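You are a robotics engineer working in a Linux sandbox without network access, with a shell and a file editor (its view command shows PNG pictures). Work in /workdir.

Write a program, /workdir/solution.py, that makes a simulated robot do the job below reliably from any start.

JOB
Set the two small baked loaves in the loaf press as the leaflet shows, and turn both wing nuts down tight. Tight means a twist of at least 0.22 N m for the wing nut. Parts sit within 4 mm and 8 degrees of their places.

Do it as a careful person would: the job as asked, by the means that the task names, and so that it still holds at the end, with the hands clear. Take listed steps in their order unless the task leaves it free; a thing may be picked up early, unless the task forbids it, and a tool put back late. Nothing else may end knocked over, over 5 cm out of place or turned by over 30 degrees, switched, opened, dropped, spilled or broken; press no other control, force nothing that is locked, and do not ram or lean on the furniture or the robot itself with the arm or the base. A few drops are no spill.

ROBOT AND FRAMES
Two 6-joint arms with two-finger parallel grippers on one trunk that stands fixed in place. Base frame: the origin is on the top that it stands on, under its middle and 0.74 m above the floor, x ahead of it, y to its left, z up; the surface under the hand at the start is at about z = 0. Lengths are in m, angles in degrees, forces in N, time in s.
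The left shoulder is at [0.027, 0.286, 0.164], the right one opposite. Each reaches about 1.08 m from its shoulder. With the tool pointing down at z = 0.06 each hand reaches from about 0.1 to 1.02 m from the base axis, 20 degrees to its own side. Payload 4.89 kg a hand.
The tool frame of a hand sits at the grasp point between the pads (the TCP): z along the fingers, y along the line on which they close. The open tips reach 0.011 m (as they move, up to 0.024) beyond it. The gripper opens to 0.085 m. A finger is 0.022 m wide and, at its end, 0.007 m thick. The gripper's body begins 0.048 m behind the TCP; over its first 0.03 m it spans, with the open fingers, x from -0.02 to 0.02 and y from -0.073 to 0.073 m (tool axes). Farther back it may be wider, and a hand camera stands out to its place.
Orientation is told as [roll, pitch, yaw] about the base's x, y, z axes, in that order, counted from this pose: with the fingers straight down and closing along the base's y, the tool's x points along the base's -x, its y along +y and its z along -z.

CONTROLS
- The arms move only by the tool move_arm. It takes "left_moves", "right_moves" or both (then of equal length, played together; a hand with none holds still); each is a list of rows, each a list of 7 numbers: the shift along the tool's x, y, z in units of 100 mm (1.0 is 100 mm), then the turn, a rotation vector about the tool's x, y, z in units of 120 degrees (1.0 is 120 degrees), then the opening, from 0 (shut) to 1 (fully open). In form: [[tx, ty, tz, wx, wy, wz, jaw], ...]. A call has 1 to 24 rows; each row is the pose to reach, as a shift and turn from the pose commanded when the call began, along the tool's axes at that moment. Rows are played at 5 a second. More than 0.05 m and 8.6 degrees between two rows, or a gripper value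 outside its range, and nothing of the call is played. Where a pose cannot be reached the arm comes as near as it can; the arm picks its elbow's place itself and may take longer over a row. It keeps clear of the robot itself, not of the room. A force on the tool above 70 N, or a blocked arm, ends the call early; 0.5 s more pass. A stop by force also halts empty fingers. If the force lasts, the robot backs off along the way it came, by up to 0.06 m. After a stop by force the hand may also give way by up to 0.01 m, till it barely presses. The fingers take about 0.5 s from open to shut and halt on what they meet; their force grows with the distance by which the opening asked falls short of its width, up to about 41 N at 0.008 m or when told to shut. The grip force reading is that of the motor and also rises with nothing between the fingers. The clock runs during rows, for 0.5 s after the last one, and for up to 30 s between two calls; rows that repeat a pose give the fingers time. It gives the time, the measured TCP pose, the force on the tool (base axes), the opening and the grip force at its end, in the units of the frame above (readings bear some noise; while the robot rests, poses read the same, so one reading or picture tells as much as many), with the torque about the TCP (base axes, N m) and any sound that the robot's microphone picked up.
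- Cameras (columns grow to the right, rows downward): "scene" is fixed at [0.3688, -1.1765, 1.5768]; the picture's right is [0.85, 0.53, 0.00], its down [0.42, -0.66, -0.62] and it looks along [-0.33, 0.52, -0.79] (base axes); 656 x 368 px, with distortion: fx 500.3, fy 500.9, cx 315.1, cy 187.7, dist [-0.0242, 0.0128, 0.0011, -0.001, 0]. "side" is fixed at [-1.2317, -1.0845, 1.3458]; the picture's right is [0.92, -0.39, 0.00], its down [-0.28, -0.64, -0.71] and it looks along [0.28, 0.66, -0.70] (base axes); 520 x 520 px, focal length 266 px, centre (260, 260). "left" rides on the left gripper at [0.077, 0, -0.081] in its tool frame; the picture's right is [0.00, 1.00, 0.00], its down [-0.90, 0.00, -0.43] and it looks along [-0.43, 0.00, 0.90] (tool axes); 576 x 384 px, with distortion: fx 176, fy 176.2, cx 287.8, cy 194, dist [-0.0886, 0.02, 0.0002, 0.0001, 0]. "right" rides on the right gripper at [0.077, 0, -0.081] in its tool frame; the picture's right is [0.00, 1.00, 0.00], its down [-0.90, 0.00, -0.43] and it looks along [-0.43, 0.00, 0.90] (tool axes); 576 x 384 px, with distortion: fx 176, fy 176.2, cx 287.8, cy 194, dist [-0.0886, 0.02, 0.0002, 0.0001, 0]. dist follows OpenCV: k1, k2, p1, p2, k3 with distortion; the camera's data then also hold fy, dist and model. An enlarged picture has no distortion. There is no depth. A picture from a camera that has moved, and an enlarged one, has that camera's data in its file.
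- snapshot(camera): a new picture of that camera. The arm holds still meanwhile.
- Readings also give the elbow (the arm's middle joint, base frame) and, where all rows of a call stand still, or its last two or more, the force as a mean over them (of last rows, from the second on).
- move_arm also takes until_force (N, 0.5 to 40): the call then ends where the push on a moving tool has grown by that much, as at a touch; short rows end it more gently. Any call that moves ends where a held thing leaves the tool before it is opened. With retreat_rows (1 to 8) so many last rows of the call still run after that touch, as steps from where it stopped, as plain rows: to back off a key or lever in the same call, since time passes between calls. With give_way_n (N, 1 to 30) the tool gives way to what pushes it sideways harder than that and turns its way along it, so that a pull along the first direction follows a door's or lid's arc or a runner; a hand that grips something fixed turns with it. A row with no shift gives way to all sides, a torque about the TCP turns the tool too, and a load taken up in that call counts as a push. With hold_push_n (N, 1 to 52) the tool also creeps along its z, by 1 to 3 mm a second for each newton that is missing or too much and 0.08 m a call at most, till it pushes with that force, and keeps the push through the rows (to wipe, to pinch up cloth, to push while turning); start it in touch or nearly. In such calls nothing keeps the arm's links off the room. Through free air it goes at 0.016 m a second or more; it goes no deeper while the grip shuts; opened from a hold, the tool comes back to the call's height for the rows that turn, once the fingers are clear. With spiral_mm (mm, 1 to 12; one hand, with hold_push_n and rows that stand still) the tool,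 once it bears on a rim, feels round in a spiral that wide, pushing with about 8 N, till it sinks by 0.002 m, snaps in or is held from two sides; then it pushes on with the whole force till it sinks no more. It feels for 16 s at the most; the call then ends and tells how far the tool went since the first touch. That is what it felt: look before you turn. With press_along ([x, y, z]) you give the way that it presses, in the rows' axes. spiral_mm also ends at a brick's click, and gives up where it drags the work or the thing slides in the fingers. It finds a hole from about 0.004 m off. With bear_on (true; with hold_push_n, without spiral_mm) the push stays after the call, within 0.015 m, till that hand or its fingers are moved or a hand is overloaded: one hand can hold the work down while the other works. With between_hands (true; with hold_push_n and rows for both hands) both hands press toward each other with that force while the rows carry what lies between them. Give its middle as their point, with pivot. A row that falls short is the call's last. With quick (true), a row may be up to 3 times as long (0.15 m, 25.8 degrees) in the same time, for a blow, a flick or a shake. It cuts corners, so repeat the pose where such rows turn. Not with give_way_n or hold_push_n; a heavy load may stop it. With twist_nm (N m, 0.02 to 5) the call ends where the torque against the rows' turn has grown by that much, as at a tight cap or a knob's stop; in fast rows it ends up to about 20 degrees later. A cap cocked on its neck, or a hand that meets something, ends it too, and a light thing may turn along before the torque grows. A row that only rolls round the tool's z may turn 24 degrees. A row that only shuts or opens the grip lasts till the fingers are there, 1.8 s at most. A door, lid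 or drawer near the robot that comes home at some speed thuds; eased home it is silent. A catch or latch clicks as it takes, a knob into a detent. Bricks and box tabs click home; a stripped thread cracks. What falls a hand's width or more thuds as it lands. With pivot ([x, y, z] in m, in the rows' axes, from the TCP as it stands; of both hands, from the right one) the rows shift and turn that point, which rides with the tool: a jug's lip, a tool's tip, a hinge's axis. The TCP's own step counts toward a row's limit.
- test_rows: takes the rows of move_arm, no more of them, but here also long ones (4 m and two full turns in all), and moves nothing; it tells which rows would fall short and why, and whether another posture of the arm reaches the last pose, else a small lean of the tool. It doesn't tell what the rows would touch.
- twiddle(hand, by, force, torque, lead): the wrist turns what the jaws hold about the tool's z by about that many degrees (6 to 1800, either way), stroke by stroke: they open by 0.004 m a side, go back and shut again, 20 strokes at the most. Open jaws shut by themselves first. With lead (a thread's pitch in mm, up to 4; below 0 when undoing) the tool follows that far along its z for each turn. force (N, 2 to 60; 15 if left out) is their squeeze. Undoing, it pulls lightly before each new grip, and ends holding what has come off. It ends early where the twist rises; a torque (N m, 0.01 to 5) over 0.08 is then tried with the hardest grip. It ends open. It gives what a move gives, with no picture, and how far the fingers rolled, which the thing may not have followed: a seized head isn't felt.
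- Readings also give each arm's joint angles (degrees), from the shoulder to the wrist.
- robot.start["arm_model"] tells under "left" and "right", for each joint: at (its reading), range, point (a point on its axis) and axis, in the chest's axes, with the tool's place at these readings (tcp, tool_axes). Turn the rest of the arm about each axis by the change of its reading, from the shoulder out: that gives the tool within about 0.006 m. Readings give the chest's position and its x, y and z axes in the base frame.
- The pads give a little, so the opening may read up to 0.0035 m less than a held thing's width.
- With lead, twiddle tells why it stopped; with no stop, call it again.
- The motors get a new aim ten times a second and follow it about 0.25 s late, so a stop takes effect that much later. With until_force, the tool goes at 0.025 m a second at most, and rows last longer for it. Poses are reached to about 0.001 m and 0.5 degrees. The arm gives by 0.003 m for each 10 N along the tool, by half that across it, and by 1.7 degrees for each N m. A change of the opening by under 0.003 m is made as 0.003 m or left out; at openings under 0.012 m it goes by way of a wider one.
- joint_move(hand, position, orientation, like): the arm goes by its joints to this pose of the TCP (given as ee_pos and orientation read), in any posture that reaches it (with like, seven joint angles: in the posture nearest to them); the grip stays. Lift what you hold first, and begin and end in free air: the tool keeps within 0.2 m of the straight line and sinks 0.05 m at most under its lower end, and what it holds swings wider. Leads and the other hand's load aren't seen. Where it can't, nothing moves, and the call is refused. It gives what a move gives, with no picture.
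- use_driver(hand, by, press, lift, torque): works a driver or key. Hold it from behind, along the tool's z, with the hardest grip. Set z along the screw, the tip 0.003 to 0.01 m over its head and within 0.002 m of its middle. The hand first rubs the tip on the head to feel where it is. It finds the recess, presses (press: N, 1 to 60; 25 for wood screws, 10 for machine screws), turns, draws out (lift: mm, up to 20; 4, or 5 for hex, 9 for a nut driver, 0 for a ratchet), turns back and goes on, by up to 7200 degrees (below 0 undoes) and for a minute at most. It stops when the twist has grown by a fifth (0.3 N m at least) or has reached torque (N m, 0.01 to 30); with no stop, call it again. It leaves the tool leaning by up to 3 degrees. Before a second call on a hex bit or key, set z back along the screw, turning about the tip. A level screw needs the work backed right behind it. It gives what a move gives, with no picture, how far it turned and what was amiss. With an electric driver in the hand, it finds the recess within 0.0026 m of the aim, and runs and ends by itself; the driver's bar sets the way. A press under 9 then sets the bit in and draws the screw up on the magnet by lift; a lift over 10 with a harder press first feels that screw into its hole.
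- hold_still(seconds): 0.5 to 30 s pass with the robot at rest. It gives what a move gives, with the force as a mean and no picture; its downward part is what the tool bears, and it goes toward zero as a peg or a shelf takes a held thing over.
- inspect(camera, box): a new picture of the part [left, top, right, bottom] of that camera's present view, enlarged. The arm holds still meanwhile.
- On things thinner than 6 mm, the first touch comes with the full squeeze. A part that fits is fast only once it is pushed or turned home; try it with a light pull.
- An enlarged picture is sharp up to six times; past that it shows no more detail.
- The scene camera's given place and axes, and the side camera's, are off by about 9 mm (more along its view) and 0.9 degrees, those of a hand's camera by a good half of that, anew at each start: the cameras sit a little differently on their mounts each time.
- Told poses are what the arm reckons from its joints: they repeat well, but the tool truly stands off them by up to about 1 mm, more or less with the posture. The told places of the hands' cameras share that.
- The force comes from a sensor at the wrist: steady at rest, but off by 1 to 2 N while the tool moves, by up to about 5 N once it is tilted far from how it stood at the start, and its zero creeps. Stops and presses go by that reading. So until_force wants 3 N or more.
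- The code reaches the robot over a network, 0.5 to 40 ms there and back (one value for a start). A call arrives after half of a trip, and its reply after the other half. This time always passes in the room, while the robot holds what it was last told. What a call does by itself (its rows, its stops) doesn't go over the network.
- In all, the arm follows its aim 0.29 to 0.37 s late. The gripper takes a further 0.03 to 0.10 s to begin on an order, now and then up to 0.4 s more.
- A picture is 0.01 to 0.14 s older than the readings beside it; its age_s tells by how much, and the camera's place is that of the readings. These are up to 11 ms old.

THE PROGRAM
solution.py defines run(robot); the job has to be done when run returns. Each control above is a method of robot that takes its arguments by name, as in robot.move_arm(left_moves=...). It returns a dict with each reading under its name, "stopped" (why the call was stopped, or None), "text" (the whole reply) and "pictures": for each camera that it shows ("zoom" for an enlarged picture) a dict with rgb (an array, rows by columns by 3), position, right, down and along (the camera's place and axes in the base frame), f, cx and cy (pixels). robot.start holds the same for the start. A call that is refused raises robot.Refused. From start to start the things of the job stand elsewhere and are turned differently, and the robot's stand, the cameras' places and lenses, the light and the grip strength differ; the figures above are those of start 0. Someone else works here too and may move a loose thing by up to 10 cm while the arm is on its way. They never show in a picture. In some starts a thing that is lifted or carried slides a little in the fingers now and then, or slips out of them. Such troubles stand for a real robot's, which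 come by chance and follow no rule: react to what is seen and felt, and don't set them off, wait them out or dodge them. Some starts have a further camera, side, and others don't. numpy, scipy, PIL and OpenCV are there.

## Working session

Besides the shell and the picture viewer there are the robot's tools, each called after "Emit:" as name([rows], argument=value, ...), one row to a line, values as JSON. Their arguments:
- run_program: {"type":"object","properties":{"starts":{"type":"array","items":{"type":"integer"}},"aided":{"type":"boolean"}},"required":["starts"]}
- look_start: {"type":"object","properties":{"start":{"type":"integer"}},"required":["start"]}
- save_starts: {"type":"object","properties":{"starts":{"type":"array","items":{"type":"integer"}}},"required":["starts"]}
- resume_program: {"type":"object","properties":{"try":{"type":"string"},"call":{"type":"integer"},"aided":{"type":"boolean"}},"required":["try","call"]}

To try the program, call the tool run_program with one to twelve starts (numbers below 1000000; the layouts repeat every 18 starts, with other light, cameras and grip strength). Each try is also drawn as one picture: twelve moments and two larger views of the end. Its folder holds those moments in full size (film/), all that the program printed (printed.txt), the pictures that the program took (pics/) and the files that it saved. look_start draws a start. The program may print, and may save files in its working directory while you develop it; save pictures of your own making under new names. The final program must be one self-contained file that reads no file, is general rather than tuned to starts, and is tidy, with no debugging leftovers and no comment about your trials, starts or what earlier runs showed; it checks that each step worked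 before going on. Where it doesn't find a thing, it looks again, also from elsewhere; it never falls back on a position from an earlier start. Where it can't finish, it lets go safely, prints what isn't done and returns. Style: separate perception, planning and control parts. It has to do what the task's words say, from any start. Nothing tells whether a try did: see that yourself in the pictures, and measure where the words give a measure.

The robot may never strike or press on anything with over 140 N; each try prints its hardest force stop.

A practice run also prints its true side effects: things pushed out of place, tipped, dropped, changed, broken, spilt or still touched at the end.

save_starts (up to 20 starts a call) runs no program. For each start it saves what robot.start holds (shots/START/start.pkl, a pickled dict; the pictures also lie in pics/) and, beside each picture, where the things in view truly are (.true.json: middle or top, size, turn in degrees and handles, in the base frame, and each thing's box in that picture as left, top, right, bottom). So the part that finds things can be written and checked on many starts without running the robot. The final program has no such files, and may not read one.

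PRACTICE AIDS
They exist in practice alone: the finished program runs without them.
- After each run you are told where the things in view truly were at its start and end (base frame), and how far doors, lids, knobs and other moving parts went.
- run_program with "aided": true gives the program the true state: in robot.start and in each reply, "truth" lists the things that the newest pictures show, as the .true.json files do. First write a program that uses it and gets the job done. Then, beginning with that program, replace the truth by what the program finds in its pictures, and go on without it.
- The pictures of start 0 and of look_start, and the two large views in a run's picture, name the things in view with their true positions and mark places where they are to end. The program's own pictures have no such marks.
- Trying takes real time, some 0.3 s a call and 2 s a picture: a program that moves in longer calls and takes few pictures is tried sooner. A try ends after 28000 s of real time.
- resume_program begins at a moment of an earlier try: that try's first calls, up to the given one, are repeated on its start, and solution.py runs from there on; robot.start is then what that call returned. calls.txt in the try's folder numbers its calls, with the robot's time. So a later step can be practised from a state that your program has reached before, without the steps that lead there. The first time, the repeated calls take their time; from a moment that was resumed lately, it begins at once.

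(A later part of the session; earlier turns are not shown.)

```bash
cd /workdir && cat src/v_handler.py
```

```text
# ======================================================================================
# Control: taking parts up and putting them in place
# ======================================================================================

def around(kind, T, border):
    """Corners of a box that holds a part and a border round it."""
    low, high = kind.shape.corners.min(0) - border, kind.shape.corners.max(0) + border
    return transform(T, np.array(list(itertools.product(*zip(low, high)))))


class Handler:
    """Takes parts up and sets them into their seats, one at a time."""
    # Where a blocked part is tried, along the camera's sight and across it; distances along it are seen less well.
    PROBES = 1.2 * MM * np.array(sorted(itertools.product(range(-3, 4), range(-2, 3)),
                                        key=lambda cell: np.hypot(cell[0], 1.5 * cell[1])))
    PROBES_PER_PASS = (5, 19)
    # How far the part that carries a seat may be off its record: aside and up in millimetres, and in its yaw.
    HOST_SPREADS = {BASE.name: (0.6, 0.15, 0.1), MOULD.name: (1.2, 0.15, 0.5), PLATE.name: (0.7, 0.7, 0.5)}
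    # Where a part that has slid in the fingers is looked for, in millimetres along the tool's x and z.
    SLIDES = ((0, 0), (0, 5), (0, 10), (5, 2), (-5, 2))

    def __init__(self, mover, surveyor, planner):
        self.mover, self.surveyor, self.planner = mover, surveyor, planner
        self.arms, self.scene = mover.arms, planner.scene
        self.hand = None  # the one that worked last

    def lose(self, thing, why):
        self.scene.lose(thing)
        raise Setback(f"a {thing.kind.name} {why}")

    def refit(self, thing, earlier=()):
        """Takes a close look at a resting part and corrects its pose."""
        view = self.surveyor.look(self.hand, around(thing.kind, thing.pose, 10 * MM))
        hold = thing.resting_belief()
        fit = self.scene.fitted(thing, [view], levelled(thing.pose), 4 * MM, hold)
        if fit.score < thing.kind.least_score:
            self.scene.refute(thing)
            raise Setback(f"a {thing.kind.name} is not where it was")
        thing.pose = self.scene.fitted(thing, [view, *earlier], fit.pose, 1.5 * MM, hold).pose if earlier else fit.pose
        return view

    def pick(self, transfer):
        """Takes a part up a little, and returns the weight that the hand then bears."""
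        hand, thing, grip, stance = transfer.hand, transfer.thing, transfer.grip, transfer.pick
        self.hand, thing.pose = hand, thing.pose @ stance.variant

        def tool(height=0.0):
            return moved(self.planner.as_gripped(thing.kind, thing.pose, grip) @ grip.tool, height * stance.up)

        self.mover.park(other(hand))
        self.arms.opening[hand] = stance.opening
        self.mover.travel(hand, stance.above)
        above = self.refit(thing)
        if distance(tool(), stance.tool) > 5 * MM or turn_between(tool(), stance.tool) > 8:
            raise Setback(f"a {thing.kind.name} lies otherwise than was planned for")
        self.arms.go(hand, tool(Planner.PICK_RISE - 0.01))
        if self.mover.feel(hand, tool(1.5 * MM), 6, 5 * MM) and distance(self.arms.aim[hand], tool()) > 4.5 * MM:
            raise Setback(f"the fingers met something on the way to a {thing.kind.name}")
        self.arms.settle(hand)
        self.refit(thing, [above])
        unloaded = self.arms.force(hand)
        self._shut(grip, tool(0.0 if grip.fallen is None else -MM))
        if self.arms.squeeze(hand) < grip.least_squeeze:
            raise Setback(f"the grip is too weak to lift a {thing.kind.name}")
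        self.mover.load = Load(hand, thing, inverse(tool()) @ thing.pose, grip, transfer)
        self._check_hold()
        self.mover.slide(hand, Planner.FIRST_LIFT * stance.up, 0.01)
        self._check_hold()
        return (unloaded - self.arms.force(hand))[2]

    def drag(self, drag):
        """Raises one end of the base and sets it down at the end of a trail, where it has to be seen anew."""
        hand, tools = drag.hand, drag.tools
        try:
            if self.pick(drag) < 4:
                raise Setback("the end of the base has not come up")
            if not self.arms.play(hand, straight(self.arms.aim[hand], tools[0], 0.01) + list(tools[1:])):
                drag.thing.pose = drag.trail[-1]
                self.mover.feel(hand, moved(drag.trail[-1] @ drag.grip.tool, -2 * MM * EZ), 7, 3 * MM)
        finally:
            self.mover.load = None
            self.scene.lose(drag.thing)
            self.arms.set_jaws(hand, drag.pick.opening)
        self.mover.slide(hand, Planner.PICK_RISE * EZ, 0.015)
        self.arms.settle(hand)

    def _shut(self, grip, tool):
        """Closes on a soft part just enough to hold it, and on anything else at first gently and then hard."""
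        hand = self.hand
        self.arms.go(hand, tool @ shift(z=finger_reach(grip.width) - finger_reach(grip.width + grip.give)))
        if grip.give:
            self.arms.opening[hand] = grip.width
            self.arms.play(hand, [tool] * 3)
        else:
            for opening in (grip.width + 2 * MM, grip.width - 3 * MM, 0.0):
                self.arms.set_jaws(hand, opening)

    def _look_at_load(self):
        load = self.mover.load
        return self.surveyor.look(load.hand, around(load.thing.kind, load.thing.pose, 8 * MM))

    def _check_hold(self):
        """Makes sure that the jaws are still on the part, and moves its record along with the hand."""
        load = self.mover.load
        thing = load.thing
        thing.pose = self.arms.pose(load.hand) @ load.in_hand
        if load.grip.give:
            held = top_likeness(thing.kind, thing.pose, self._look_at_load()) > 0.35
        elif load.grip.rough:
            held = self.arms.gap(load.hand) > 2 * MM
        elif load.grip.width < 6 * MM:
            held = self._measure_hold(self._look_at_load())
        else:
            held = abs(self.arms.gap(load.hand) - load.grip.width + MM) < 4.5 * MM
        if not held:
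            self.mover.load = None
            self.lose(thing, "is not between the fingers")

    def _measure_hold(self, view):
        """Corrects the held part's pose in the hand, also if it has slid or swung. Tells whether it is seen there."""
        load, tool = self.mover.load, view.tool
        thing, guess = load.thing, tool @ load.in_hand
        ahead = unit(np.cross(tool[:3, 1], EZ))
        axes = pose(np.c_[ahead, tool[:3, 1], np.cross(ahead, tool[:3, 1])])
        play = FIXED if thing.kind in (BASE, BAR, MOULD) else 1.5  # the pads keep a part with flat sides square
        steady, swung = (FIXED, 0.1, play), (play, 8, play)
        fit = self.scene.fitted(thing, [view], guess, 2.5 * MM, belief([1.5 * MM, 0.4 * MM, 0.5 * MM], steady, axes))
        for turns, (x, z) in itertools.product((steady, swung), self.SLIDES):
            loose = belief([5 * MM, 0.4 * MM, 5 * MM], turns, axes)
            slid = self.scene.fitted(thing, [view], moved(guess, tool[:3, :3] @ [x * MM, 0, z * MM]), 5 * MM, loose)
            if slid.score > fit.score + (0.2 if slid.pose[2, 3] > guess[2, 3] + 1.5 * MM else 0.06):
                fit = slid
        if fit.score > thing.kind.least_score:
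            thing.pose, load.in_hand = fit.pose, inverse(tool) @ fit.pose
        return fit.score > thing.kind.least_score

    def measure_base(self, correct=True):
        """Makes sure in a wide view that the base is still there, and corrects its pose."""
        base = self.scene.base
        view = self.surveyor.look(self.hand, around(BASE, base.pose, 10 * MM), tiles=2)
        hold = belief([1.5 * MM, 1.5 * MM, 0.15 * MM], [FIXED, FIXED, 0.5])
        fit = self.scene.fitted(base, [view], levelled(base.pose), 3 * MM, hold)
        if fit.score < BASE.least_score:
            self.lose(base, "is not where it was")
        if correct:
            self.scene.record(base, fit.pose)

    def measure_host(self, seat, view):
        """Corrects the pose of the part that carries a seat, if a close view shows enough of it."""
        host = seat.host
        aside, up, yaw = self.HOST_SPREADS[host.kind.name]
        hold = belief([aside * MM, aside * MM, up * MM], [FIXED, FIXED, yaw])
        guess = host.seat.nearest(host.pose) if host.kind is MOULD else host.pose  # the ridges leave it little play
        fit = self.scene.fitted(host, [view], guess, 2.5 * MM, hold)
        if fit.score > host.kind.least_score:
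            self.scene.record(host, fit.pose)

    def preview(self, transfer):
        """Measures a seat with the empty hand, from where the hand will stand with the part."""
        hand, seat = transfer.hand, transfer.seat
        self.mover.park(other(hand))
        self.hand, self.arms.opening[hand] = hand, transfer.grip.opening(Planner.RELEASE_SPARE)
        self.mover.travel(hand, transfer.place.above)
        self.measure_base()
        self.measure_host(seat, self.surveyor.look(hand, around(seat.kind, seat.pose, 12 * MM)))

    def _sight(self, seat, planned):
        """Measures the held part and its seat in one view, and returns the grip as it truly is."""
        load = self.mover.load
        thing = load.thing
        points = np.vstack([around(thing.kind, seat.pose @ seat.variants[0], 12 * MM),
                            around(thing.kind, thing.pose, 8 * MM)])
        view = self.surveyor.look(self.hand, points)
        if not (planned.give or self._measure_hold(view) or seat.host is None):
            raise Setback(f"a {thing.kind.name} is not seen to be held rightly")
        if seat.host is not None and not seat.hidden:
            self.measure_host(seat, view)
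        in_hand = unspun(load.in_hand, inverse(planned.tool)) if seat.any_turn else load.in_hand
        return replace(planned, tool=inverse(in_hand))

    def place(self, seat, planned, stance):
        """Brings the held part over a seat, lowers it in and lets it go."""
        hand, thing = self.hand, self.mover.load.thing
        hover = seat.entry + (12 * MM if planned.give or planned.rough else 6 * MM)
        try:
            self.mover.travel(hand, stance.above)
        finally:
            self._check_hold()
        if seat.host is not None:
            self.measure_base(correct=not seat.hidden)
        grip = self._sight(seat, planned)
        for count in self.PROBES_PER_PASS:
            self._carry(seat.tool(stance.variant, grip, hover), settle=True)
            grip = self._sight(seat, planned)
            self._carry(seat.tool(stance.variant, grip, hover))
            if self._insert(seat, seat.tool(stance.variant, grip, seat.release_height(grip)), self.PROBES[:count]):
                break
        else:
            raise Setback(f"a {seat.kind.name} does not go into its place")
        self.arms.set_jaws(hand, grip.opening(Planner.RELEASE_SPARE))
        self.mover.load = None
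        sunk = min(0.0, (seat.pose @ stance.variant - thing.pose)[:3, 3] @ stance.up)
        thing.pose = thing.kind.landed(moved(thing.pose, sunk * stance.up))
        self.mover.slide(hand, stance.rise + 0.02 * stance.up, 0.015)
        self.arms.settle(hand)
        if planned.rough:
            self.scene.lose(thing)
        elif seat.host is not None:
            if not self._shows_in(seat, thing):
                self.lose(thing, "is not seen in its place")
            seat.book(thing)

    def _carry(self, tool, settle=False):
        self.arms.go(self.hand, tool, 0.01)
        if settle:
            self.arms.settle(self.hand)
        self._check_hold()

    def _insert(self, seat, release, probes):
        """Lowers the held part, feeling round for the way in if it is blocked. Tells whether it got in."""
        up = seat.pose[:3, 2]
        ahead = unit(np.cross(release[:3, 1], up))

        def height():
            return (self.arms.pose(self.hand) - release)[:3, 3] @ up

        for aside in probes @ [ahead, np.cross(up, ahead)]:
            if aside.any():
                self._carry(moved(release, aside + (height() + 2.5 * MM) * up))
            self.mover.feel(self.hand, moved(release, aside - 1.5 * MM * seat.firm * up), 4, 2 * MM)
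            self._check_hold()
            if seat.host is None or height() < seat.slack:
                return True
        return False

    def _shows_in(self, seat, thing):
        """Looks whether a part lies in a seat, and records its pose if it does."""
        kind, seated = thing.kind, seat.nearest(thing.pose)
        view = self.surveyor.look(self.hand, around(kind, seated, 15 * MM))
        hold = belief([1.2 * MM, 1.2 * MM, 0.4 * MM], [FIXED, FIXED, 3])
        fit = self.scene.fitted(thing, [view], seated, 3 * MM, hold)
        seen = fit.score > kind.least_score and top_likeness(kind, fit.pose, view) > 0.4
        if seen:
            self.scene.record(thing, fit.pose)
        return seen

    def look_into(self, seat, thing):
        """Goes to see, from one side and then from another, whether a lost part has ended in a seat."""
        place, yaw = seat.pose[:3, 3] + seat.entry * EZ, heading(seat.pose[:3, 1] * np.sign(seat.pose[0, 1]))
        self.hand = self.mover.router.hand_for(HANDS[bool(place[1] < 0)])
        for swerve, lean in ((0, 10), (np.copysign(60, -place[1]), 25)):
            if self.surveyor.stand_over(self.hand, place, yaw + swerve, lean, 0.17):
                self.measure_base()
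                if self._shows_in(seat, thing):
                    return True
        return False

    def unload(self):
        """Tries once more to bring the held part to the seat that it was taken for, or else puts it down."""
        load = self.mover.load
        self.hand, transfer, load.transfer = load.hand, load.transfer, None
        self.mover.park(other(load.hand))
        grip = replace(load.grip, tool=inverse(load.in_hand))
        seats = [transfer.seat] if transfer and transfer.seat.host is not None else []
        reach = self.mover.router.reach(load.hand, [load.thing])
        for seat in itertools.chain(seats, self.planner.dumps(load.thing)):
            stance = self.planner.leaving(reach, seat, grip)
            if stance and self.mover.way(load.hand, stance.above, [stance.tool]):
                return self.place(seat, grip, stance)
        self._let_down()

    def _let_down(self):
        """Lowers the held part straight down until it meets something, and leaves it there."""
        load = self.mover.load
        height = transform(load.thing.pose, load.thing.kind.skin)[:, 2].min()
        self.mover.feel(load.hand, moved(self.arms.aim[load.hand], -height * EZ), 4, 5 * MM)
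        self._check_hold()
        self.arms.set_jaws(load.hand, load.grip.opening(Planner.RELEASE_SPARE))
        self.mover.load = None
        self.lose(load.thing, "had to be put down where it was")

    def withdraw(self):
        """Frees the working hand after a setback."""
        hand = self.hand
        if hand is None:
            return
        if self.mover.load is None and self.arms.opening[hand] < self.arms.gap(hand) + MM:
            self.arms.set_jaws(hand, self.arms.gap(hand) + 0.012)
        if self.arms.aim[hand][2, 3] < 0.25:
            self.mover.slide(hand, 0.045 * EZ)
        self.arms.settle(hand)
        if self.mover.load:
            self._check_hold()
```

```bash
cd /workdir && head -5 runs/044_start223/calls.txt; ls runs/044_start223/pics | sed -n '1,6p;300,306p'; awk 'NR>600 && NR<860' runs/044_start223/calls.txt | cut -c1-150 | awk '{print}' | head -150
```

```text
1 0.1 s test_rows
2 3.5 s move_arm
3 4.5 s hold_still
4 4.5 s inspect
5 4.5 s inspect
000_left.json
000_left.png
000_right.json
000_right.png
000_scene.json
000_scene.png
462_zoom.png
467_zoom.json
467_zoom.png
471_zoom.json
471_zoom.png
481_zoom.json
481_zoom.png
601 857.8 s inspect
602 858.6 s test_rows
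603 861.2 s move_arm
604 862.5 s hold_still
605 863.1 s test_rows
606 866.0 s move_arm
607 867.3 s hold_still
608 867.7 s inspect
609 868.2 s inspect
610 868.7 s inspect
611 869.1 s inspect
612 869.9 s test_rows
613 872.4 s move_arm
614 873.8 s hold_still
615 874.2 s inspect
616 874.7 s inspect
617 875.2 s inspect
618 875.7 s inspect
619 876.3 s test_rows
620 878.9 s move_arm
621 880.5 s hold_still
622 883.8 s test_rows
623 884.4 s test_rows
624 889.6 s move_arm
625 891.0 s hold_still
626 891.3 s inspect
627 892.8 s move_arm
628 896.4 s move_arm
629 897.8 s hold_still
630 898.3 s inspect
631 899.9 s move_arm
632 901.2 s move_arm
633 902.6 s move_arm
634 903.8 s move_arm
635 905.7 s move_arm
636 906.3 s test_rows
637 909.5 s move_arm
638 910.9 s hold_still
639 911.3 s inspect
640 911.8 s inspect
641 912.4 s inspect
642 912.9 s inspect
643 913.8 s inspect
644 915.9 s move_arm
645 917.3 s hold_still
646 917.8 s inspect
647 919.7 s move_arm
648 926.0 s move_arm
649 927.5 s move_arm
650 929.9 s move_arm
651 931.2 s hold_still
652 931.6 s inspect
653 935.2 s test_rows
654 935.7 s test_rows
655 939.1 s move_arm
656 940.4 s hold_still
657 940.8 s inspect
658 942.3 s move_arm
659 945.8 s move_arm
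660 947.1 s hold_still
661 947.4 s inspect
662 949.0 s move_arm
663 950.3 s move_arm
664 951.7 s move_arm
665 953.1 s move_arm
666 954.9 s move_arm
667 955.2 s test_rows
668 959.2 s move_arm
669 960.6 s hold_still
670 961.0 s inspect
671 961.5 s inspect
672 961.9 s inspect
673 962.4 s inspect
674 963.1 s inspect
675 965.2 s move_arm
676 966.6 s hold_still
677 967.0 s inspect
678 968.9 s move_arm
679 972.7 s move_arm
680 974.0 s move_arm
681 976.1 s move_arm
682 977.6 s hold_still
683 978.0 s inspect
684 979.7 s test_rows
685 983.5 s move_arm
686 984.8 s hold_still
687 985.2 s test_rows
688 985.7 s test_rows
689 990.4 s move_arm
690 991.8 s hold_still
691 992.2 s inspect
692 993.7 s move_arm
693 997.3 s move_arm
694 998.6 s hold_still
695 999.0 s inspect
696 1000.6 s move_arm
697 1002.0 s move_arm
698 1003.5 s move_arm
699 1004.9 s move_arm
700 1006.4 s move_arm
701 1006.8 s test_rows
702 1010.2 s move_arm
703 1011.6 s hold_still
704 1012.0 s inspect
705 1012.4 s inspect
706 1012.9 s inspect
707 1013.4 s inspect
708 1014.2 s inspect
709 1016.4 s move_arm
710 1017.7 s hold_still
711 1018.1 s inspect
712 1019.9 s move_arm
713 1023.6 s move_arm
714 1025.0 s move_arm
715 1027.2 s move_arm
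716 1028.5 s hold_still
717 1029.2 s inspect
718 1032.2 s test_rows
719 1032.7 s test_rows
720 1035.5 s move_arm
721 1036.9 s hold_still
722 1037.3 s inspect
723 1038.8 s move_arm
724 1042.4 s move_arm
725 1043.8 s hold_still
726 1044.1 s inspect
727 1045.6 s move_arm
728 1047.0 s move_arm
729 1048.5 s move_arm
730 1049.8 s move_arm
731 1051.4 s move_arm
732 1051.8 s test_rows
733 1055.2 s move_arm
734 1056.6 s hold_still
735 1056.9 s inspect
736 1057.4 s inspect
737 1057.9 s inspect
738 1058.3 s inspect
739 1059.0 s inspect
740 1061.3 s move_arm
741 1062.6 s hold_still
742 1062.9 s inspect
743 1064.9 s move_arm
744 1068.0 s move_arm
745 1069.4 s move_arm
746 1071.3 s move_arm
747 1072.7 s hold_still
748 1073.1 s inspect
749 1074.2 s test_rows
750 1077.9 s move_arm
```

View /workdir/runs/044_start223/film.png

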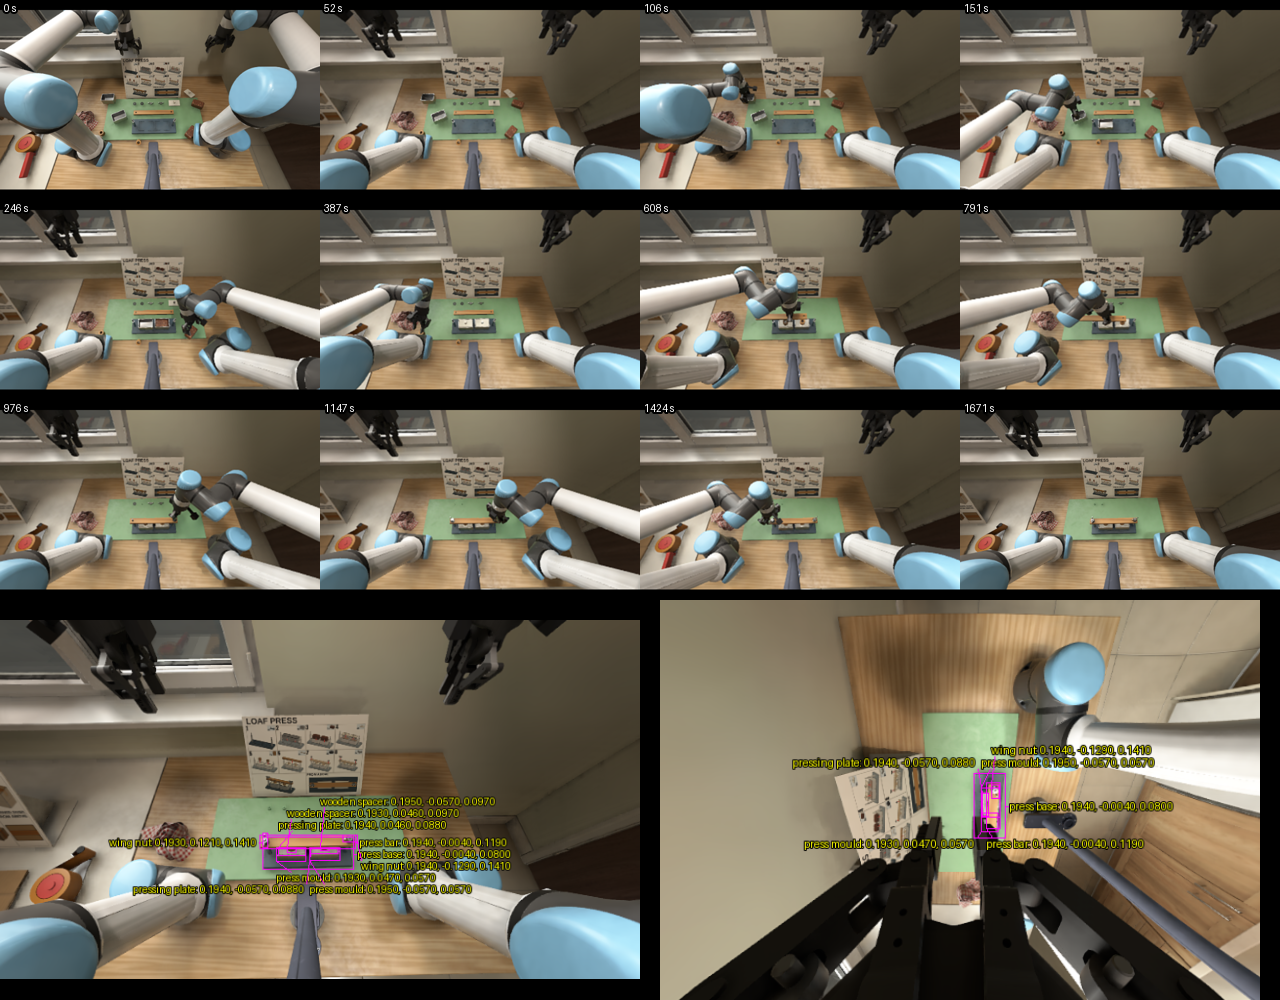

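```bash
cd /workdir && awk '$2>440 && $2<860' runs/044_start223/calls.txt | awk '{printf "%s:%s:%s ", $1,$2,substr($4,1,1)} END{print ""}' | fold -w 200; ls runs/044_start223/pics | grep png | tr '\n' ' ' | fold -w 200
```

```text
334:442.4:t 335:442.9:t 336:448.0:m 337:449.3:h 338:449.7:i 339:451.5:m 340:453.0:m 341:454.4:h 342:455.1:t 343:455.7:t 344:459.3:m 345:463.1:m 346:464.5:h 347:464.8:i 348:465.3:i 349:465.8:i 350:466.
3:i 351:467.1:t 352:467.7:t 353:471.1:m 354:474.6:m 355:476.0:h 356:476.4:i 357:476.9:i 358:477.3:i 359:477.8:i 360:481.4:t 361:481.8:t 362:485.6:m 363:486.9:h 364:487.3:i 365:487.9:i 366:488.3:i 367:
488.8:i 368:489.5:t 369:489.9:t 370:493.7:m 371:495.3:h 372:495.8:i 373:496.2:i 374:496.8:i 375:497.3:i 376:498.6:t 377:499.6:t 378:503.9:m 379:508.3:m 380:509.6:h 381:510.1:i 382:510.5:i 383:511.1:i 
384:511.8:i 385:519.2:t 386:519.9:t 387:525.5:m 388:531.2:m 389:532.5:h 390:532.9:i 391:534.5:m 392:538.0:m 393:539.4:h 394:539.7:i 395:541.5:m 396:542.8:m 397:544.4:m 398:545.5:m 399:547.1:m 400:547.
9:t 401:553.7:m 402:559.3:m 403:560.7:h 404:561.1:i 405:562.0:i 406:562.6:i 407:563.2:i 408:564.0:i 409:565.9:m 410:567.3:h 411:567.6:i 412:569.6:m 413:573.4:m 414:574.8:m 415:577.1:m 416:578.6:h 417:
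579.1:i 418:581.1:t 419:581.6:t 420:586.0:m 421:587.4:h 422:587.8:i 423:589.3:m 424:592.8:m 425:594.2:h 426:594.5:i 427:596.1:m 428:597.7:m 429:599.2:m 430:600.6:m 431:602.5:m 432:603.2:t 433:606.2:m 
434:607.5:h 435:607.9:i 436:608.4:i 437:609.0:i 438:609.4:i 439:610.2:i 440:612.3:m 441:613.7:h 442:614.0:i 443:615.9:m 444:618.2:m 445:619.6:m 446:621.3:m 447:622.7:m 448:624.5:m 449:626.0:m 450:628.
1:m 451:629.5:m 452:631.2:m 453:632.9:m 454:634.4:h 455:634.7:i 456:636.6:m 457:638.6:m 458:640.0:m 459:642.4:m 460:643.8:m 461:645.8:m 462:647.2:m 463:648.9:m 464:650.3:m 465:652.3:m 466:653.8:m 467:
655.6:m 468:657.0:m 469:658.7:m 470:660.0:m 471:662.0:m 472:663.4:m 473:665.2:m 474:666.5:m 475:668.4:m 476:669.8:m 477:671.6:m 478:673.1:m 479:674.8:m 480:676.4:m 481:678.2:m 482:679.6:m 483:681.7:m 
484:683.0:m 485:684.7:m 486:689.0:m 487:690.7:m 488:692.1:m 489:693.8:m 490:695.2:m 491:696.8:m 492:698.2:m 493:700.1:m 494:701.6:m 495:703.0:h 496:703.5:t 497:703.9:t 498:705.4:m 499:706.8:h 500:707.
2:i 501:707.6:i 502:708.1:i 503:708.5:i 504:709.4:i 505:711.6:m 506:713.4:h 507:713.7:i 508:715.8:m 509:718.1:m 510:719.5:m 511:721.1:m 512:722.5:m 513:724.4:m 514:725.8:m 515:727.6:m 516:729.0:m 517:
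730.6:m 518:732.0:m 519:733.4:h 520:733.7:i 521:735.5:m 522:737.6:m 523:739.0:m 524:740.7:m 525:742.1:m 526:744.2:m 527:745.5:m 528:747.3:m 529:748.7:m 530:750.6:m 531:752.2:m 532:753.8:m 533:755.3:m 
534:757.0:m 535:758.4:m 536:760.3:m 537:761.6:m 538:763.8:m 539:765.1:m 540:767.0:m 541:768.4:m 542:770.2:m 543:771.5:m 544:773.1:m 545:774.5:m 546:776.3:m 547:777.7:m 548:779.4:m 549:780.8:m 550:782.
7:m 551:784.1:m 552:785.8:m 553:787.3:m 554:789.1:m 555:790.5:m 556:792.6:m 557:794.0:m 558:795.9:m 559:797.6:m 560:799.0:h 561:800.1:t 562:800.6:t 563:803.5:m 564:804.9:h 565:805.3:i 566:807.8:m 567:
809.1:h 568:809.5:i 569:811.4:m 570:813.5:m 571:814.8:m 572:816.6:m 573:818.1:h 574:820.0:t 575:824.9:m 576:826.3:h 577:826.9:t 578:827.3:t 579:832.0:m 580:833.4:h 581:834.0:i 582:835.5:m 583:837.1:m 
584:838.5:h 585:839.0:t 586:843.0:m 587:844.4:h 588:844.8:t 589:847.5:m 590:848.9:h 591:849.2:i 592:849.8:i 593:850.4:i 594:850.9:i 595:851.8:t 596:854.4:m 597:855.8:h 598:856.1:i 599:856.6:i 600:857.
1:i 601:857.8:i 602:858.6:t 
000_left.png 000_right.png 000_scene.png 000_side.png 004_zoom.png 005_zoom.png 006_zoom.png 007_zoom.png 012_zoom.png 013_zoom.png 014_zoom.png 015_zoom.png 023_zoom.png 024_zoom.png 025_zoom.png 026
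_zoom.png 030_zoom.png 031_zoom.png 032_zoom.png 033_zoom.png 044_zoom.png 050_zoom.png 056_zoom.png 061_zoom.png 074_zoom.png 079_zoom.png 085_zoom.png 091_zoom.png 1019_zoom.png 1027_zoom.png 1028_z
oom.png 1029_zoom.png 102_zoom.png 1030_zoom.png 1031_zoom.png 103_zoom.png 104_zoom.png 105_zoom.png 1069_zoom.png 106_zoom.png 112_zoom.png 118_zoom.png 130_zoom.png 131_zoom.png 133_zoom.png 134_zo
om.png 135_zoom.png 138_zoom.png 145_zoom.png 151_zoom.png 152_zoom.png 153_zoom.png 154_zoom.png 155_zoom.png 160_zoom.png 164_zoom.png 175_zoom.png 176_zoom.png 177_zoom.png 178_zoom.png 179_zoom.pn
g 182_zoom.png 189_zoom.png 198_zoom.png 203_zoom.png 206_zoom.png 208_zoom.png 213_zoom.png 214_zoom.png 215_zoom.png 216_zoom.png 217_zoom.png 218_zoom.png 221_zoom.png 222_zoom.png 224_zoom.png 227
_zoom.png 231_zoom.png 236_zoom.png 241_zoom.png 244_zoom.png 246_zoom.png 251_zoom.png 252_zoom.png 253_zoom.png 254_zoom.png 255_zoom.png 256_zoom.png 259_zoom.png 260_zoom.png 262_zoom.png 264_zoom
.png 269_zoom.png 275_zoom.png 279_zoom.png 289_zoom.png 290_zoom.png 291_zoom.png 292_zoom.png 293_zoom.png 296_zoom.png 302_zoom.png 308_zoom.png 312_zoom.png 322_zoom.png 323_zoom.png 324_zoom.png 
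325_zoom.png 326_zoom.png 329_zoom.png 336_zoom.png 344_zoom.png 349_zoom.png 359_zoom.png 360_zoom.png 361_zoom.png 362_zoom.png 363_zoom.png 366_zoom.png 372_zoom.png 378_zoom.png 387_zoom.png 388_z
oom.png 389_zoom.png 391_zoom.png 397_zoom.png 398_zoom.png 399_zoom.png 400_zoom.png 405_zoom.png 406_zoom.png 407_zoom.png 408_zoom.png 414_zoom.png 415_zoom.png 416_zoom.png 417_zoom.png 423_zoom.p
ng 424_zoom.png 425_zoom.png 426_zoom.png 433_zoom.png 437_zoom.png 448_zoom.png 449_zoom.png 450_zoom.png 451_zoom.png 452_zoom.png 455_zoom.png 462_zoom.png 467_zoom.png 471_zoom.png 481_zoom.png 48
2_zoom.png 483_zoom.png 484_zoom.png 485_zoom.png 488_zoom.png 501_zoom.png 548_zoom.png 549_zoom.png 550_zoom.png 551_zoom.png 552_zoom.png 556_zoom.png 569_zoom.png 616_zoom.png 619_zoom.png 633_zoo
m.png 643_zoom.png 644_zoom.png 645_zoom.png 646_zoom.png 650_zoom.png 651_zoom.png 652_zoom.png 653_zoom.png 660_zoom.png 661_zoom.png 662_zoom.png 663_zoom.png 667_zoom.png 668_zoom.png 669_zoom.png
 670_zoom.png 679_zoom.png 683_zoom.png 692_zoom.png 693_zoom.png 694_zoom.png 695_zoom.png 696_zoom.png 699_zoom.png 706_zoom.png 711_zoom.png 715_zoom.png 724_zoom.png 725_zoom.png 726_zoom.png 727_
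zoom.png 728_zoom.png 731_zoom.png 738_zoom.png 746_zoom.png 750_zoom.png 759_zoom.png 760_zoom.png 761_zoom.png 762_zoom.png 763_zoom.png 766_zoom.png 773_zoom.png 778_zoom.png 782_zoom.png 791_zoom.
png 792_zoom.png 793_zoom.png 794_zoom.png 795_zoom.png 798_zoom.png 804_zoom.png 813_zoom.png 817_zoom.png 826_zoom.png 827_zoom.png 828_zoom.png 829_zoom.png 830_zoom.png 833_zoom.png 839_zoom.png 8
44_zoom.png 845_zoom.png 846_zoom.png 847_zoom.png 848_zoom.png 907_zoom.png 915_zoom.png 916_zoom.png 917_zoom.png 918_zoom.png 919_zoom.png 978_zoom.png 986_zoom.png 987_zoom.png 988_zoom.png 989_zo
om.png 990_zoom.png 
```

```bash
cd /workdir && python3 - <<'EOF'
import cv2,numpy as np
P='runs/044_start223/pics/%03d_zoom.png'
ns=[485,488,501,552,556,569,616,619,633]
ims=[]
for n in ns:
    im=cv2.imread(P%n); h,w=im.shape[:2]; s=min(600/w,400/h); im=cv2.resize(im,None,fx=s,fy=s,interpolation=cv2.INTER_AREA)
    c=np.zeros((400,600,3),np.uint8); c[:im.shape[0],:im.shape[1]]=im; cv2.putText(c,str(n),(5,20),0,0.7,(0,255,255),2); ims.append(c)
cv2.imwrite('/tmp/b.png',np.vstack([np.hstack(ims[i:i+3]) for i in (0,3,6)]))
EOF
```

```text
(no output)
```

View /tmp/b.png

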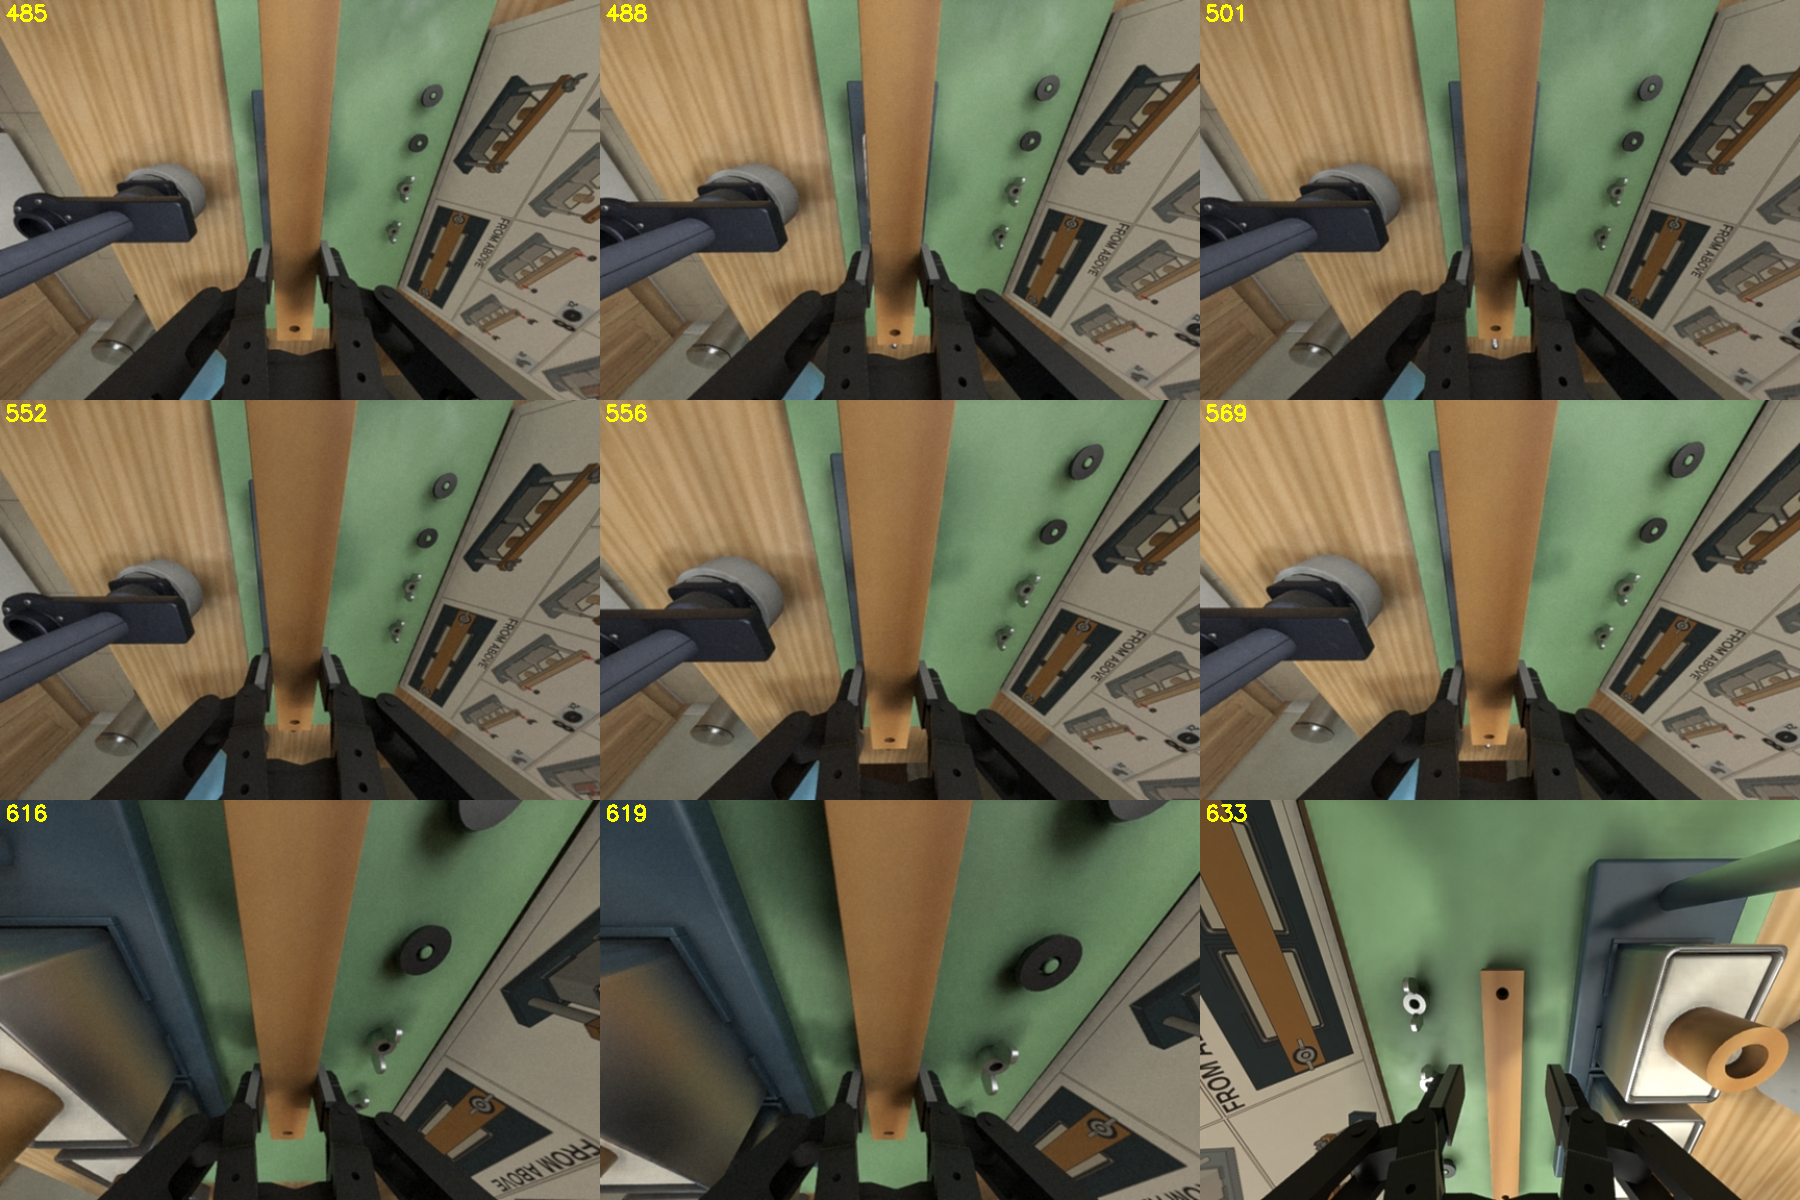

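```bash
cd /workdir && cat src/u_surveyor.py; grep -n "class HandCamera" -A75 src/s_arms.py; grep -n "lru_cache\|cache" src/*.py; head -40 src/a_geometry.py
```

```text
# ======================================================================================
# Control: looking round
# ======================================================================================

def vantage(camera, point, yaw, lean, length):
    """The tool pose that sets a hand's camera at a distance from a point."""
    axes = turn(EZ, yaw) @ turn(EY, lean) @ DOWN
    return moved(axes, point - transform(axes, camera.mount[:3, 3] + length * EZ))


class Surveyor:
    """Moves the hand cameras about to calibrate them and to find things."""
    OVERLOOKS = {"left": ((0.46, 0.23), (0.26, 0.29)), "right": ((0.46, -0.18), (0.26, -0.25))}
    HALVES = {"left": (-0.04, 0.54), "right": (-0.5, 0.1)}
    SIDES = {"left": 1, "right": -1}
    CALIBRATION_SIGHTS = ((90, 10), (20, 30), (-20, -25), (-90, 25))  # yaw and lean
    SEARCH_SIGHTS, CLOSE_SIGHTS = ((-90, 10), (0, -12)), ((90, 24), (0, -26), (-90, 24))
    SWEEP = [np.array([x, y, 0.02]) for x in (0.18, 0.39, 0.6) for y in (-0.48, -0.24, 0.0, 0.24, 0.48)]
    GOOD_CALIBRATION, MOST_GLARE, MOST_FAULTS = 0.5, 0.14, 3
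    HEIGHTS = (0.4, 0.36, 0.43)

    def __init__(self, mover, cameras, scene):
        self.mover, self.cameras, self.scene = mover, cameras, scene
        self.heights = itertools.cycle(self.HEIGHTS)
        self.calibrated = False
        self.faults = collections.Counter()  # how often each camera has spoilt a survey
        self.missed = set()  # the parts that have been searched for everywhere in vain

    def look(self, hand, points, tiles=1):
        view = self.cameras[hand].look_at(points, tiles)
        if self.scene.leaflet is not None:
            view.add_screen(LEAFLET_SHAPE, self.scene.leaflet)
        return view

    def _look_past_load(self, hand, points):
        view, load = self.look(hand, points, tiles=2), self.mover.load
        if load and load.hand == hand:
            view.add_screen(load.thing.kind.shape, view.tool @ load.in_hand)
        return view

    def overlook(self):
        """For each working hand, views of its share of the table, from another height than the last time."""
        views, height = collections.defaultdict(list), next(self.heights)
        for side, spots in self.OVERLOOKS.items():
            hand = self.mover.router.hand_for(side)
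            corners = np.array([(x, y, 0.02) for x in Scene.REGION[:2] for y in self.HALVES[side]])
            nearer = 0.07 * self.SIDES[hand] * (hand != side)  # the far half is barely in reach
            for x, y in spots:
                self.mover.travel(hand, shift(x, y + nearer, height) @ turn(EZ, -90 * self.SIDES[side]) @ DOWN)
                views[hand].append(self._look_past_load(hand, corners))
            self.mover.park(hand)
        return views

    def _blame(self, hand, fault):
        """Gives up a survey because of a camera. A hand whose camera keeps failing leaves the work to the other."""
        self.faults[hand] += 1
        if self.faults[hand] >= self.MOST_FAULTS and other(hand) in self.mover.router.hands:
            self.mover.router.retire(hand)
            fault += f", so the {other(hand)} hand goes on alone"
        raise Setback(f"the {hand} camera's views {fault}")

    def survey(self):
        """Finds the board, calibrates the cameras on the bar, and then finds all the parts."""
        self.scene.leaflet = None
        by_hand = self.overlook()
        views = sum(by_hand.values(), [])
        for hand, own in by_hand.items():
            if glare(own) > self.MOST_GLARE:
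                self._blame(hand, "are too bright")
            self.cameras[hand].green = board_hue(own)
            for view in own:
                view.green = self.cameras[hand].green
        self._find_furniture(views)
        bar = find_bar(views, self.scene.board, Scene.REGION)
        if bar is None:
            raise Setback("the bar is not in sight")
        for hand, own in by_hand.items():
            self._calibrate(hand, bar, own)
        self._find_furniture(views)
        for view in views:
            view.add_screen(LEAFLET_SHAPE, self.scene.leaflet)
        self._find_lost(self.scene.things, views, Scene.REGION)
        washers = [washer for washer in self.scene.of_kind(WASHER) if not washer.lost]
        self.scene.pegs = [PEG_SOLID.at(shift(*washer.middle[:2])) for washer in washers]
        self.calibrated = True

    def _find_furniture(self, views):
        board = find_board(views, Scene.REGION)
        if board is None:
            raise Setback("the board is not in sight")
        self.scene.board, self.scene.wall = board, board @ WALL_BEHIND_BOARD
        self.scene.leaflet = find_leaflet(views, board)

    def _find_lost(self, things, views, region):
        """Finds the given lost parts in the views, and also the loose ones that have gone from their places."""
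        scene, held = self.scene, self.mover.load and self.mover.load.thing
        loose = [thing for thing in scene.things if thing is not held and (thing is scene.base or not thing.placed)]
        gone = [thing for thing in loose if not thing.lost and Finder(thing.kind, views, region, scene).misses(thing)]
        for thing in gone:
            scene.lose(thing)
        for kind in KINDS:
            wanted = [thing for thing in loose if thing.kind is kind and thing.lost and thing in [*things, *gone]]
            for T in Finder(kind, views, region, scene).find(len(wanted)):
                nearest = min((thing for thing in wanted if thing.lost),
                              key=lambda thing: thing.pose is not None and distance(thing.pose, T))
                scene.record(nearest, T)

    def _calibrate(self, hand, bar, overlooks):
        camera, middle = self.cameras[hand], transform(bar, BAR.middle)
        around = transform(bar, block(310, 90, 0, 14))
        views = [self.look(hand, around) for _ in self._stations(hand, middle, self.CALIBRATION_SIGHTS, 0.26)]
        if len(views) < 3:
            raise Setback("there is no room to look at the bar")
        hold, best = belief([0.01, 0.01, 0.1 * MM], [0.05, 0.05, 3]), (None, 0.0)
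        for offset in [0 * EX] + [7 * MM * sign * axis for axis in (EX, EY, EZ) for sign in (-1, 1)]:
            guess = moved(camera.told_mount, offset)
            found = calibrated_mount(camera.told_mount, guess, views + overlooks, BAR.shape, bar, hold)
            best = max(best, found, key=lambda entry: entry[1])
        if best[1] < self.GOOD_CALIBRATION:
            self._blame(hand, "do not agree")
        camera.mount = best[0]
        for view in overlooks:
            view.remount(camera.mount)

    def stand_over(self, hand, point, yaw, lean, length):
        """Brings a camera as near to a wanted vantage as the room allows. Tells whether there is room at all."""
        self.mover.park(other(hand))
        reach = self.mover.router.reach(hand, floor=self.scene.unknown_height())
        inward = unit(np.array([0.36, 0.15 * self.SIDES[hand], point[2]]) - point)
        yieldings = itertools.product((0, 0.06, 0.12, 0.2), (0, 30, -30, 180), (1, 0.6, 0), (0, 0.02, 0.04, 0.07))
        for pull, swerve, share, extra in yieldings:
            T = vantage(self.cameras[hand], point + pull * inward, yaw + swerve, share * lean, length + extra)
            if reach.check(T[None], self.mover.arms.opening[hand])[1][0] > 8 * MM and self.mover.way(hand, T):
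                self.mover.travel(hand, T)
                return True
        return False

    def _stations(self, hand, point, sights, length):
        """Takes a camera to each of the sights of a point for which there is room."""
        return (yaw for yaw, lean in sights if self.stand_over(hand, point, self.SIDES[hand] * yaw, lean, length))

    def _look_round(self, place, reach, sights, length):
        """Views of the region round a place, and that region."""
        hand = self.mover.router.hand_for(HANDS[bool(place[1] < self.scene.board[1, 3])])
        region = square(place, reach)
        corners = np.array([(x, y, z) for x in region[:2] for y in region[2:] for z in (0, place[2] + 0.02)])
        return [self._look_past_load(hand, corners) for _ in self._stations(hand, place, sights, length)], region

    def _search_round(self, thing, place):
        place, reach = place * [1, 1, 0] + 0.02 * EZ, 0.12 + thing.kind.radius
        views, region = self._look_round(place, reach, self.SEARCH_SIGHTS, 0.33)
        if views:
            self._find_lost([thing], views, region)

    def _examine(self, thing):
        """Finds a part anew in close views from all round it, which show better how it lies."""
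        radius = thing.kind.radius
        views, region = self._look_round(thing.middle, radius + 0.03, self.CLOSE_SIGHTS, 0.17 + 0.6 * radius)
        if len(views) > 1:
            self.scene.lose(thing)
            self._find_lost([thing], views, region)
            if thing.lost:
                self.scene.refute(thing)

    def search(self, thing):
        """Looks for a lost part: round where it was last seen, then over the whole table, and then place by place."""
        last = transform(self.scene.board, 0 * EZ) if thing.pose is None else thing.middle
        places = sorted(self.SWEEP, key=lambda place: np.linalg.norm(place - last))
        for place in [last] * (thing.pose is not None) + [None] + places:
            if place is None:
                self.refresh()
            else:
                self._search_round(thing, place)
            if not thing.lost:
                self._examine(thing)
            if not thing.lost:
                return
        failure = Unfinished if thing in self.missed else Setback
        self.missed.add(thing)
        raise failure(f"a {thing.kind.name} is not to be found")

    def refresh(self):
        """Looks over the whole table for the board and all the loose parts."""
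        self.mover.park_both()
        views = sum(self.overlook().values(), [])
        board = find_board(views, Scene.REGION)
        known = self.scene.board
        if board is not None and (distance(board, known) > 5 * MM or turn_between(board, known) > 1.5):
            self.scene.move_board(board)
        self._find_lost(self.scene.things, views, Scene.REGION)
113:class HandCamera:
114-    """The camera on one hand, with the mount that places it on the tool."""
115-    SHARP_ZOOM = 6
116-
117-    def __init__(self, arms, hand):
118-        self.arms, self.hand = arms, hand
119-        picture = arms.robot.start["pictures"][hand]
120-        self.size = np.array(picture["rgb"].shape[1::-1])
121-        fx, fy = picture["f"], picture.get("fy", picture["f"])
122-        self.lens = np.array([[fx, 0, picture["cx"]], [0, fy, picture["cy"]], [0, 0, 1]])
123-        self.distortion = np.array(picture.get("dist", np.zeros(5)), float)
124-        self.mount = inverse(arms.pose(hand)) @ pose(self._told_axes(picture), picture["position"])
125-        self.told_mount, self.green = self.mount, np.array(PLAIN_GREEN)
126-
127-    @staticmethod
128-    def _told_axes(picture):
129-        return Rotation.from_matrix(np.array([picture["right"], picture["down"], picture["along"]]).T).as_matrix()
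130-
131-    def enlarge(self, middle, zoom):
132-        """A view of the part of the picture round a pixel."""
133-        half = self.size / 2 / np.clip(zoom, 1, self.SHARP_ZOOM)
134-        middle = np.clip(middle, half, self.size - half)
135-        box = np.round(np.r_[middle - half, middle + half]).astype(int).tolist()
136-        picture = self.arms.robot.inspect(camera=self.hand, box=box)["pictures"]["zoom"]
137-        tool = pose(self._told_axes(picture) @ self.told_mount[:3, :3].T, self.arms.pose(self.hand)[:3, 3])
138-        return View(picture["rgb"], picture["f"], (picture["cx"] - 0.5, picture["cy"] - 0.5), tool, self.mount)
139-
140-    def _pixel_box(self, points, border):
141-        local = transform(inverse(self.arms.pose(self.hand) @ self.mount), points)
142-        local[:, 2] = np.maximum(local[:, 2], 0.02)
143-        local[:, :2] = np.clip(local[:, :2], -2 * local[:, 2:], 2 * local[:, 2:])
144-        pixels = cv2.projectPoints(local, np.zeros(3), np.zeros(3), self.lens, self.distortion)[0][:, 0]
145-        return np.clip(pixels.min(0) - border, 0, self.size), np.clip(pixels.max(0) + border, 0, self.size)
146-
147-    def look_at(self, points, tiles=1):
148-        """The most enlarged view that shows all the points, stitched from tiles x tiles pictures."""
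149-        low, high = self._pixel_box(points, border=5)
150-        span = np.maximum(high - low, 1) / tiles
151-        zoom = (self.size / (span + 6 * (tiles > 1))).min()
152-        views = [self.enlarge(low + span * (np.array(place) + 0.5), zoom) for place in np.ndindex(tiles, tiles)]
153-        view = views[0] if tiles == 1 else stitched(views)
154-        view.green = self.green
155-        view.add_screen(hand_shape(round(self.arms.gap(self.hand), 3)), view.tool)
156-        return view
src/c_shapes.py:96:@functools.lru_cache(128)
src/n_room.py:3:@functools.lru_cache(256)
src/n_room.py:52:@functools.lru_cache(1)
"""Sets two baked loaves in the loaf press as its leaflet shows, and turns both wing nuts down tight.

The leaflet's order: the base, the moulds, the loaves, the pressing plates, the spacers, the bar, the washers
and the wing nuts.

Perception  finds the board and the parts by their colours, and fits their known shapes to the edges in the
            pictures of the hand cameras, which are first calibrated on the bar.
Planning    chooses a hand, a grip and a collision-free route for each part. A part that lies badly is first
            set down in a better way.
Control     moves the arms, looks at each part before it is taken, while it is held and after it is let go,
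            and searches for whatever is not where it should be.
"""
import collections
import functools
import itertools
from dataclasses import dataclass, replace

import cv2
import numpy as np
from scipy import ndimage, signal
from scipy.linalg import block_diag
from scipy.spatial import ConvexHull
from scipy.spatial.transform import Rotation

# ======================================================================================
# Geometry. Poses are 4 x 4 matrices, lengths are in metres and angles in degrees.
# ======================================================================================

MM = 0.001
EX, EY, EZ = np.eye(3)
HANDS = ("left", "right")
DOWN = np.diag([-1.0, 1.0, -1.0, 1.0])  # the tool with its fingers straight down
FULL_OPENING = 0.085
ROW_STEP, ROW_TURN = 0.04, 8.0


def unit(v):
    v = np.asarray(v, float)
    return v / np.maximum(np.linalg.norm(v, axis=-1, keepdims=True), 1e-12)
```

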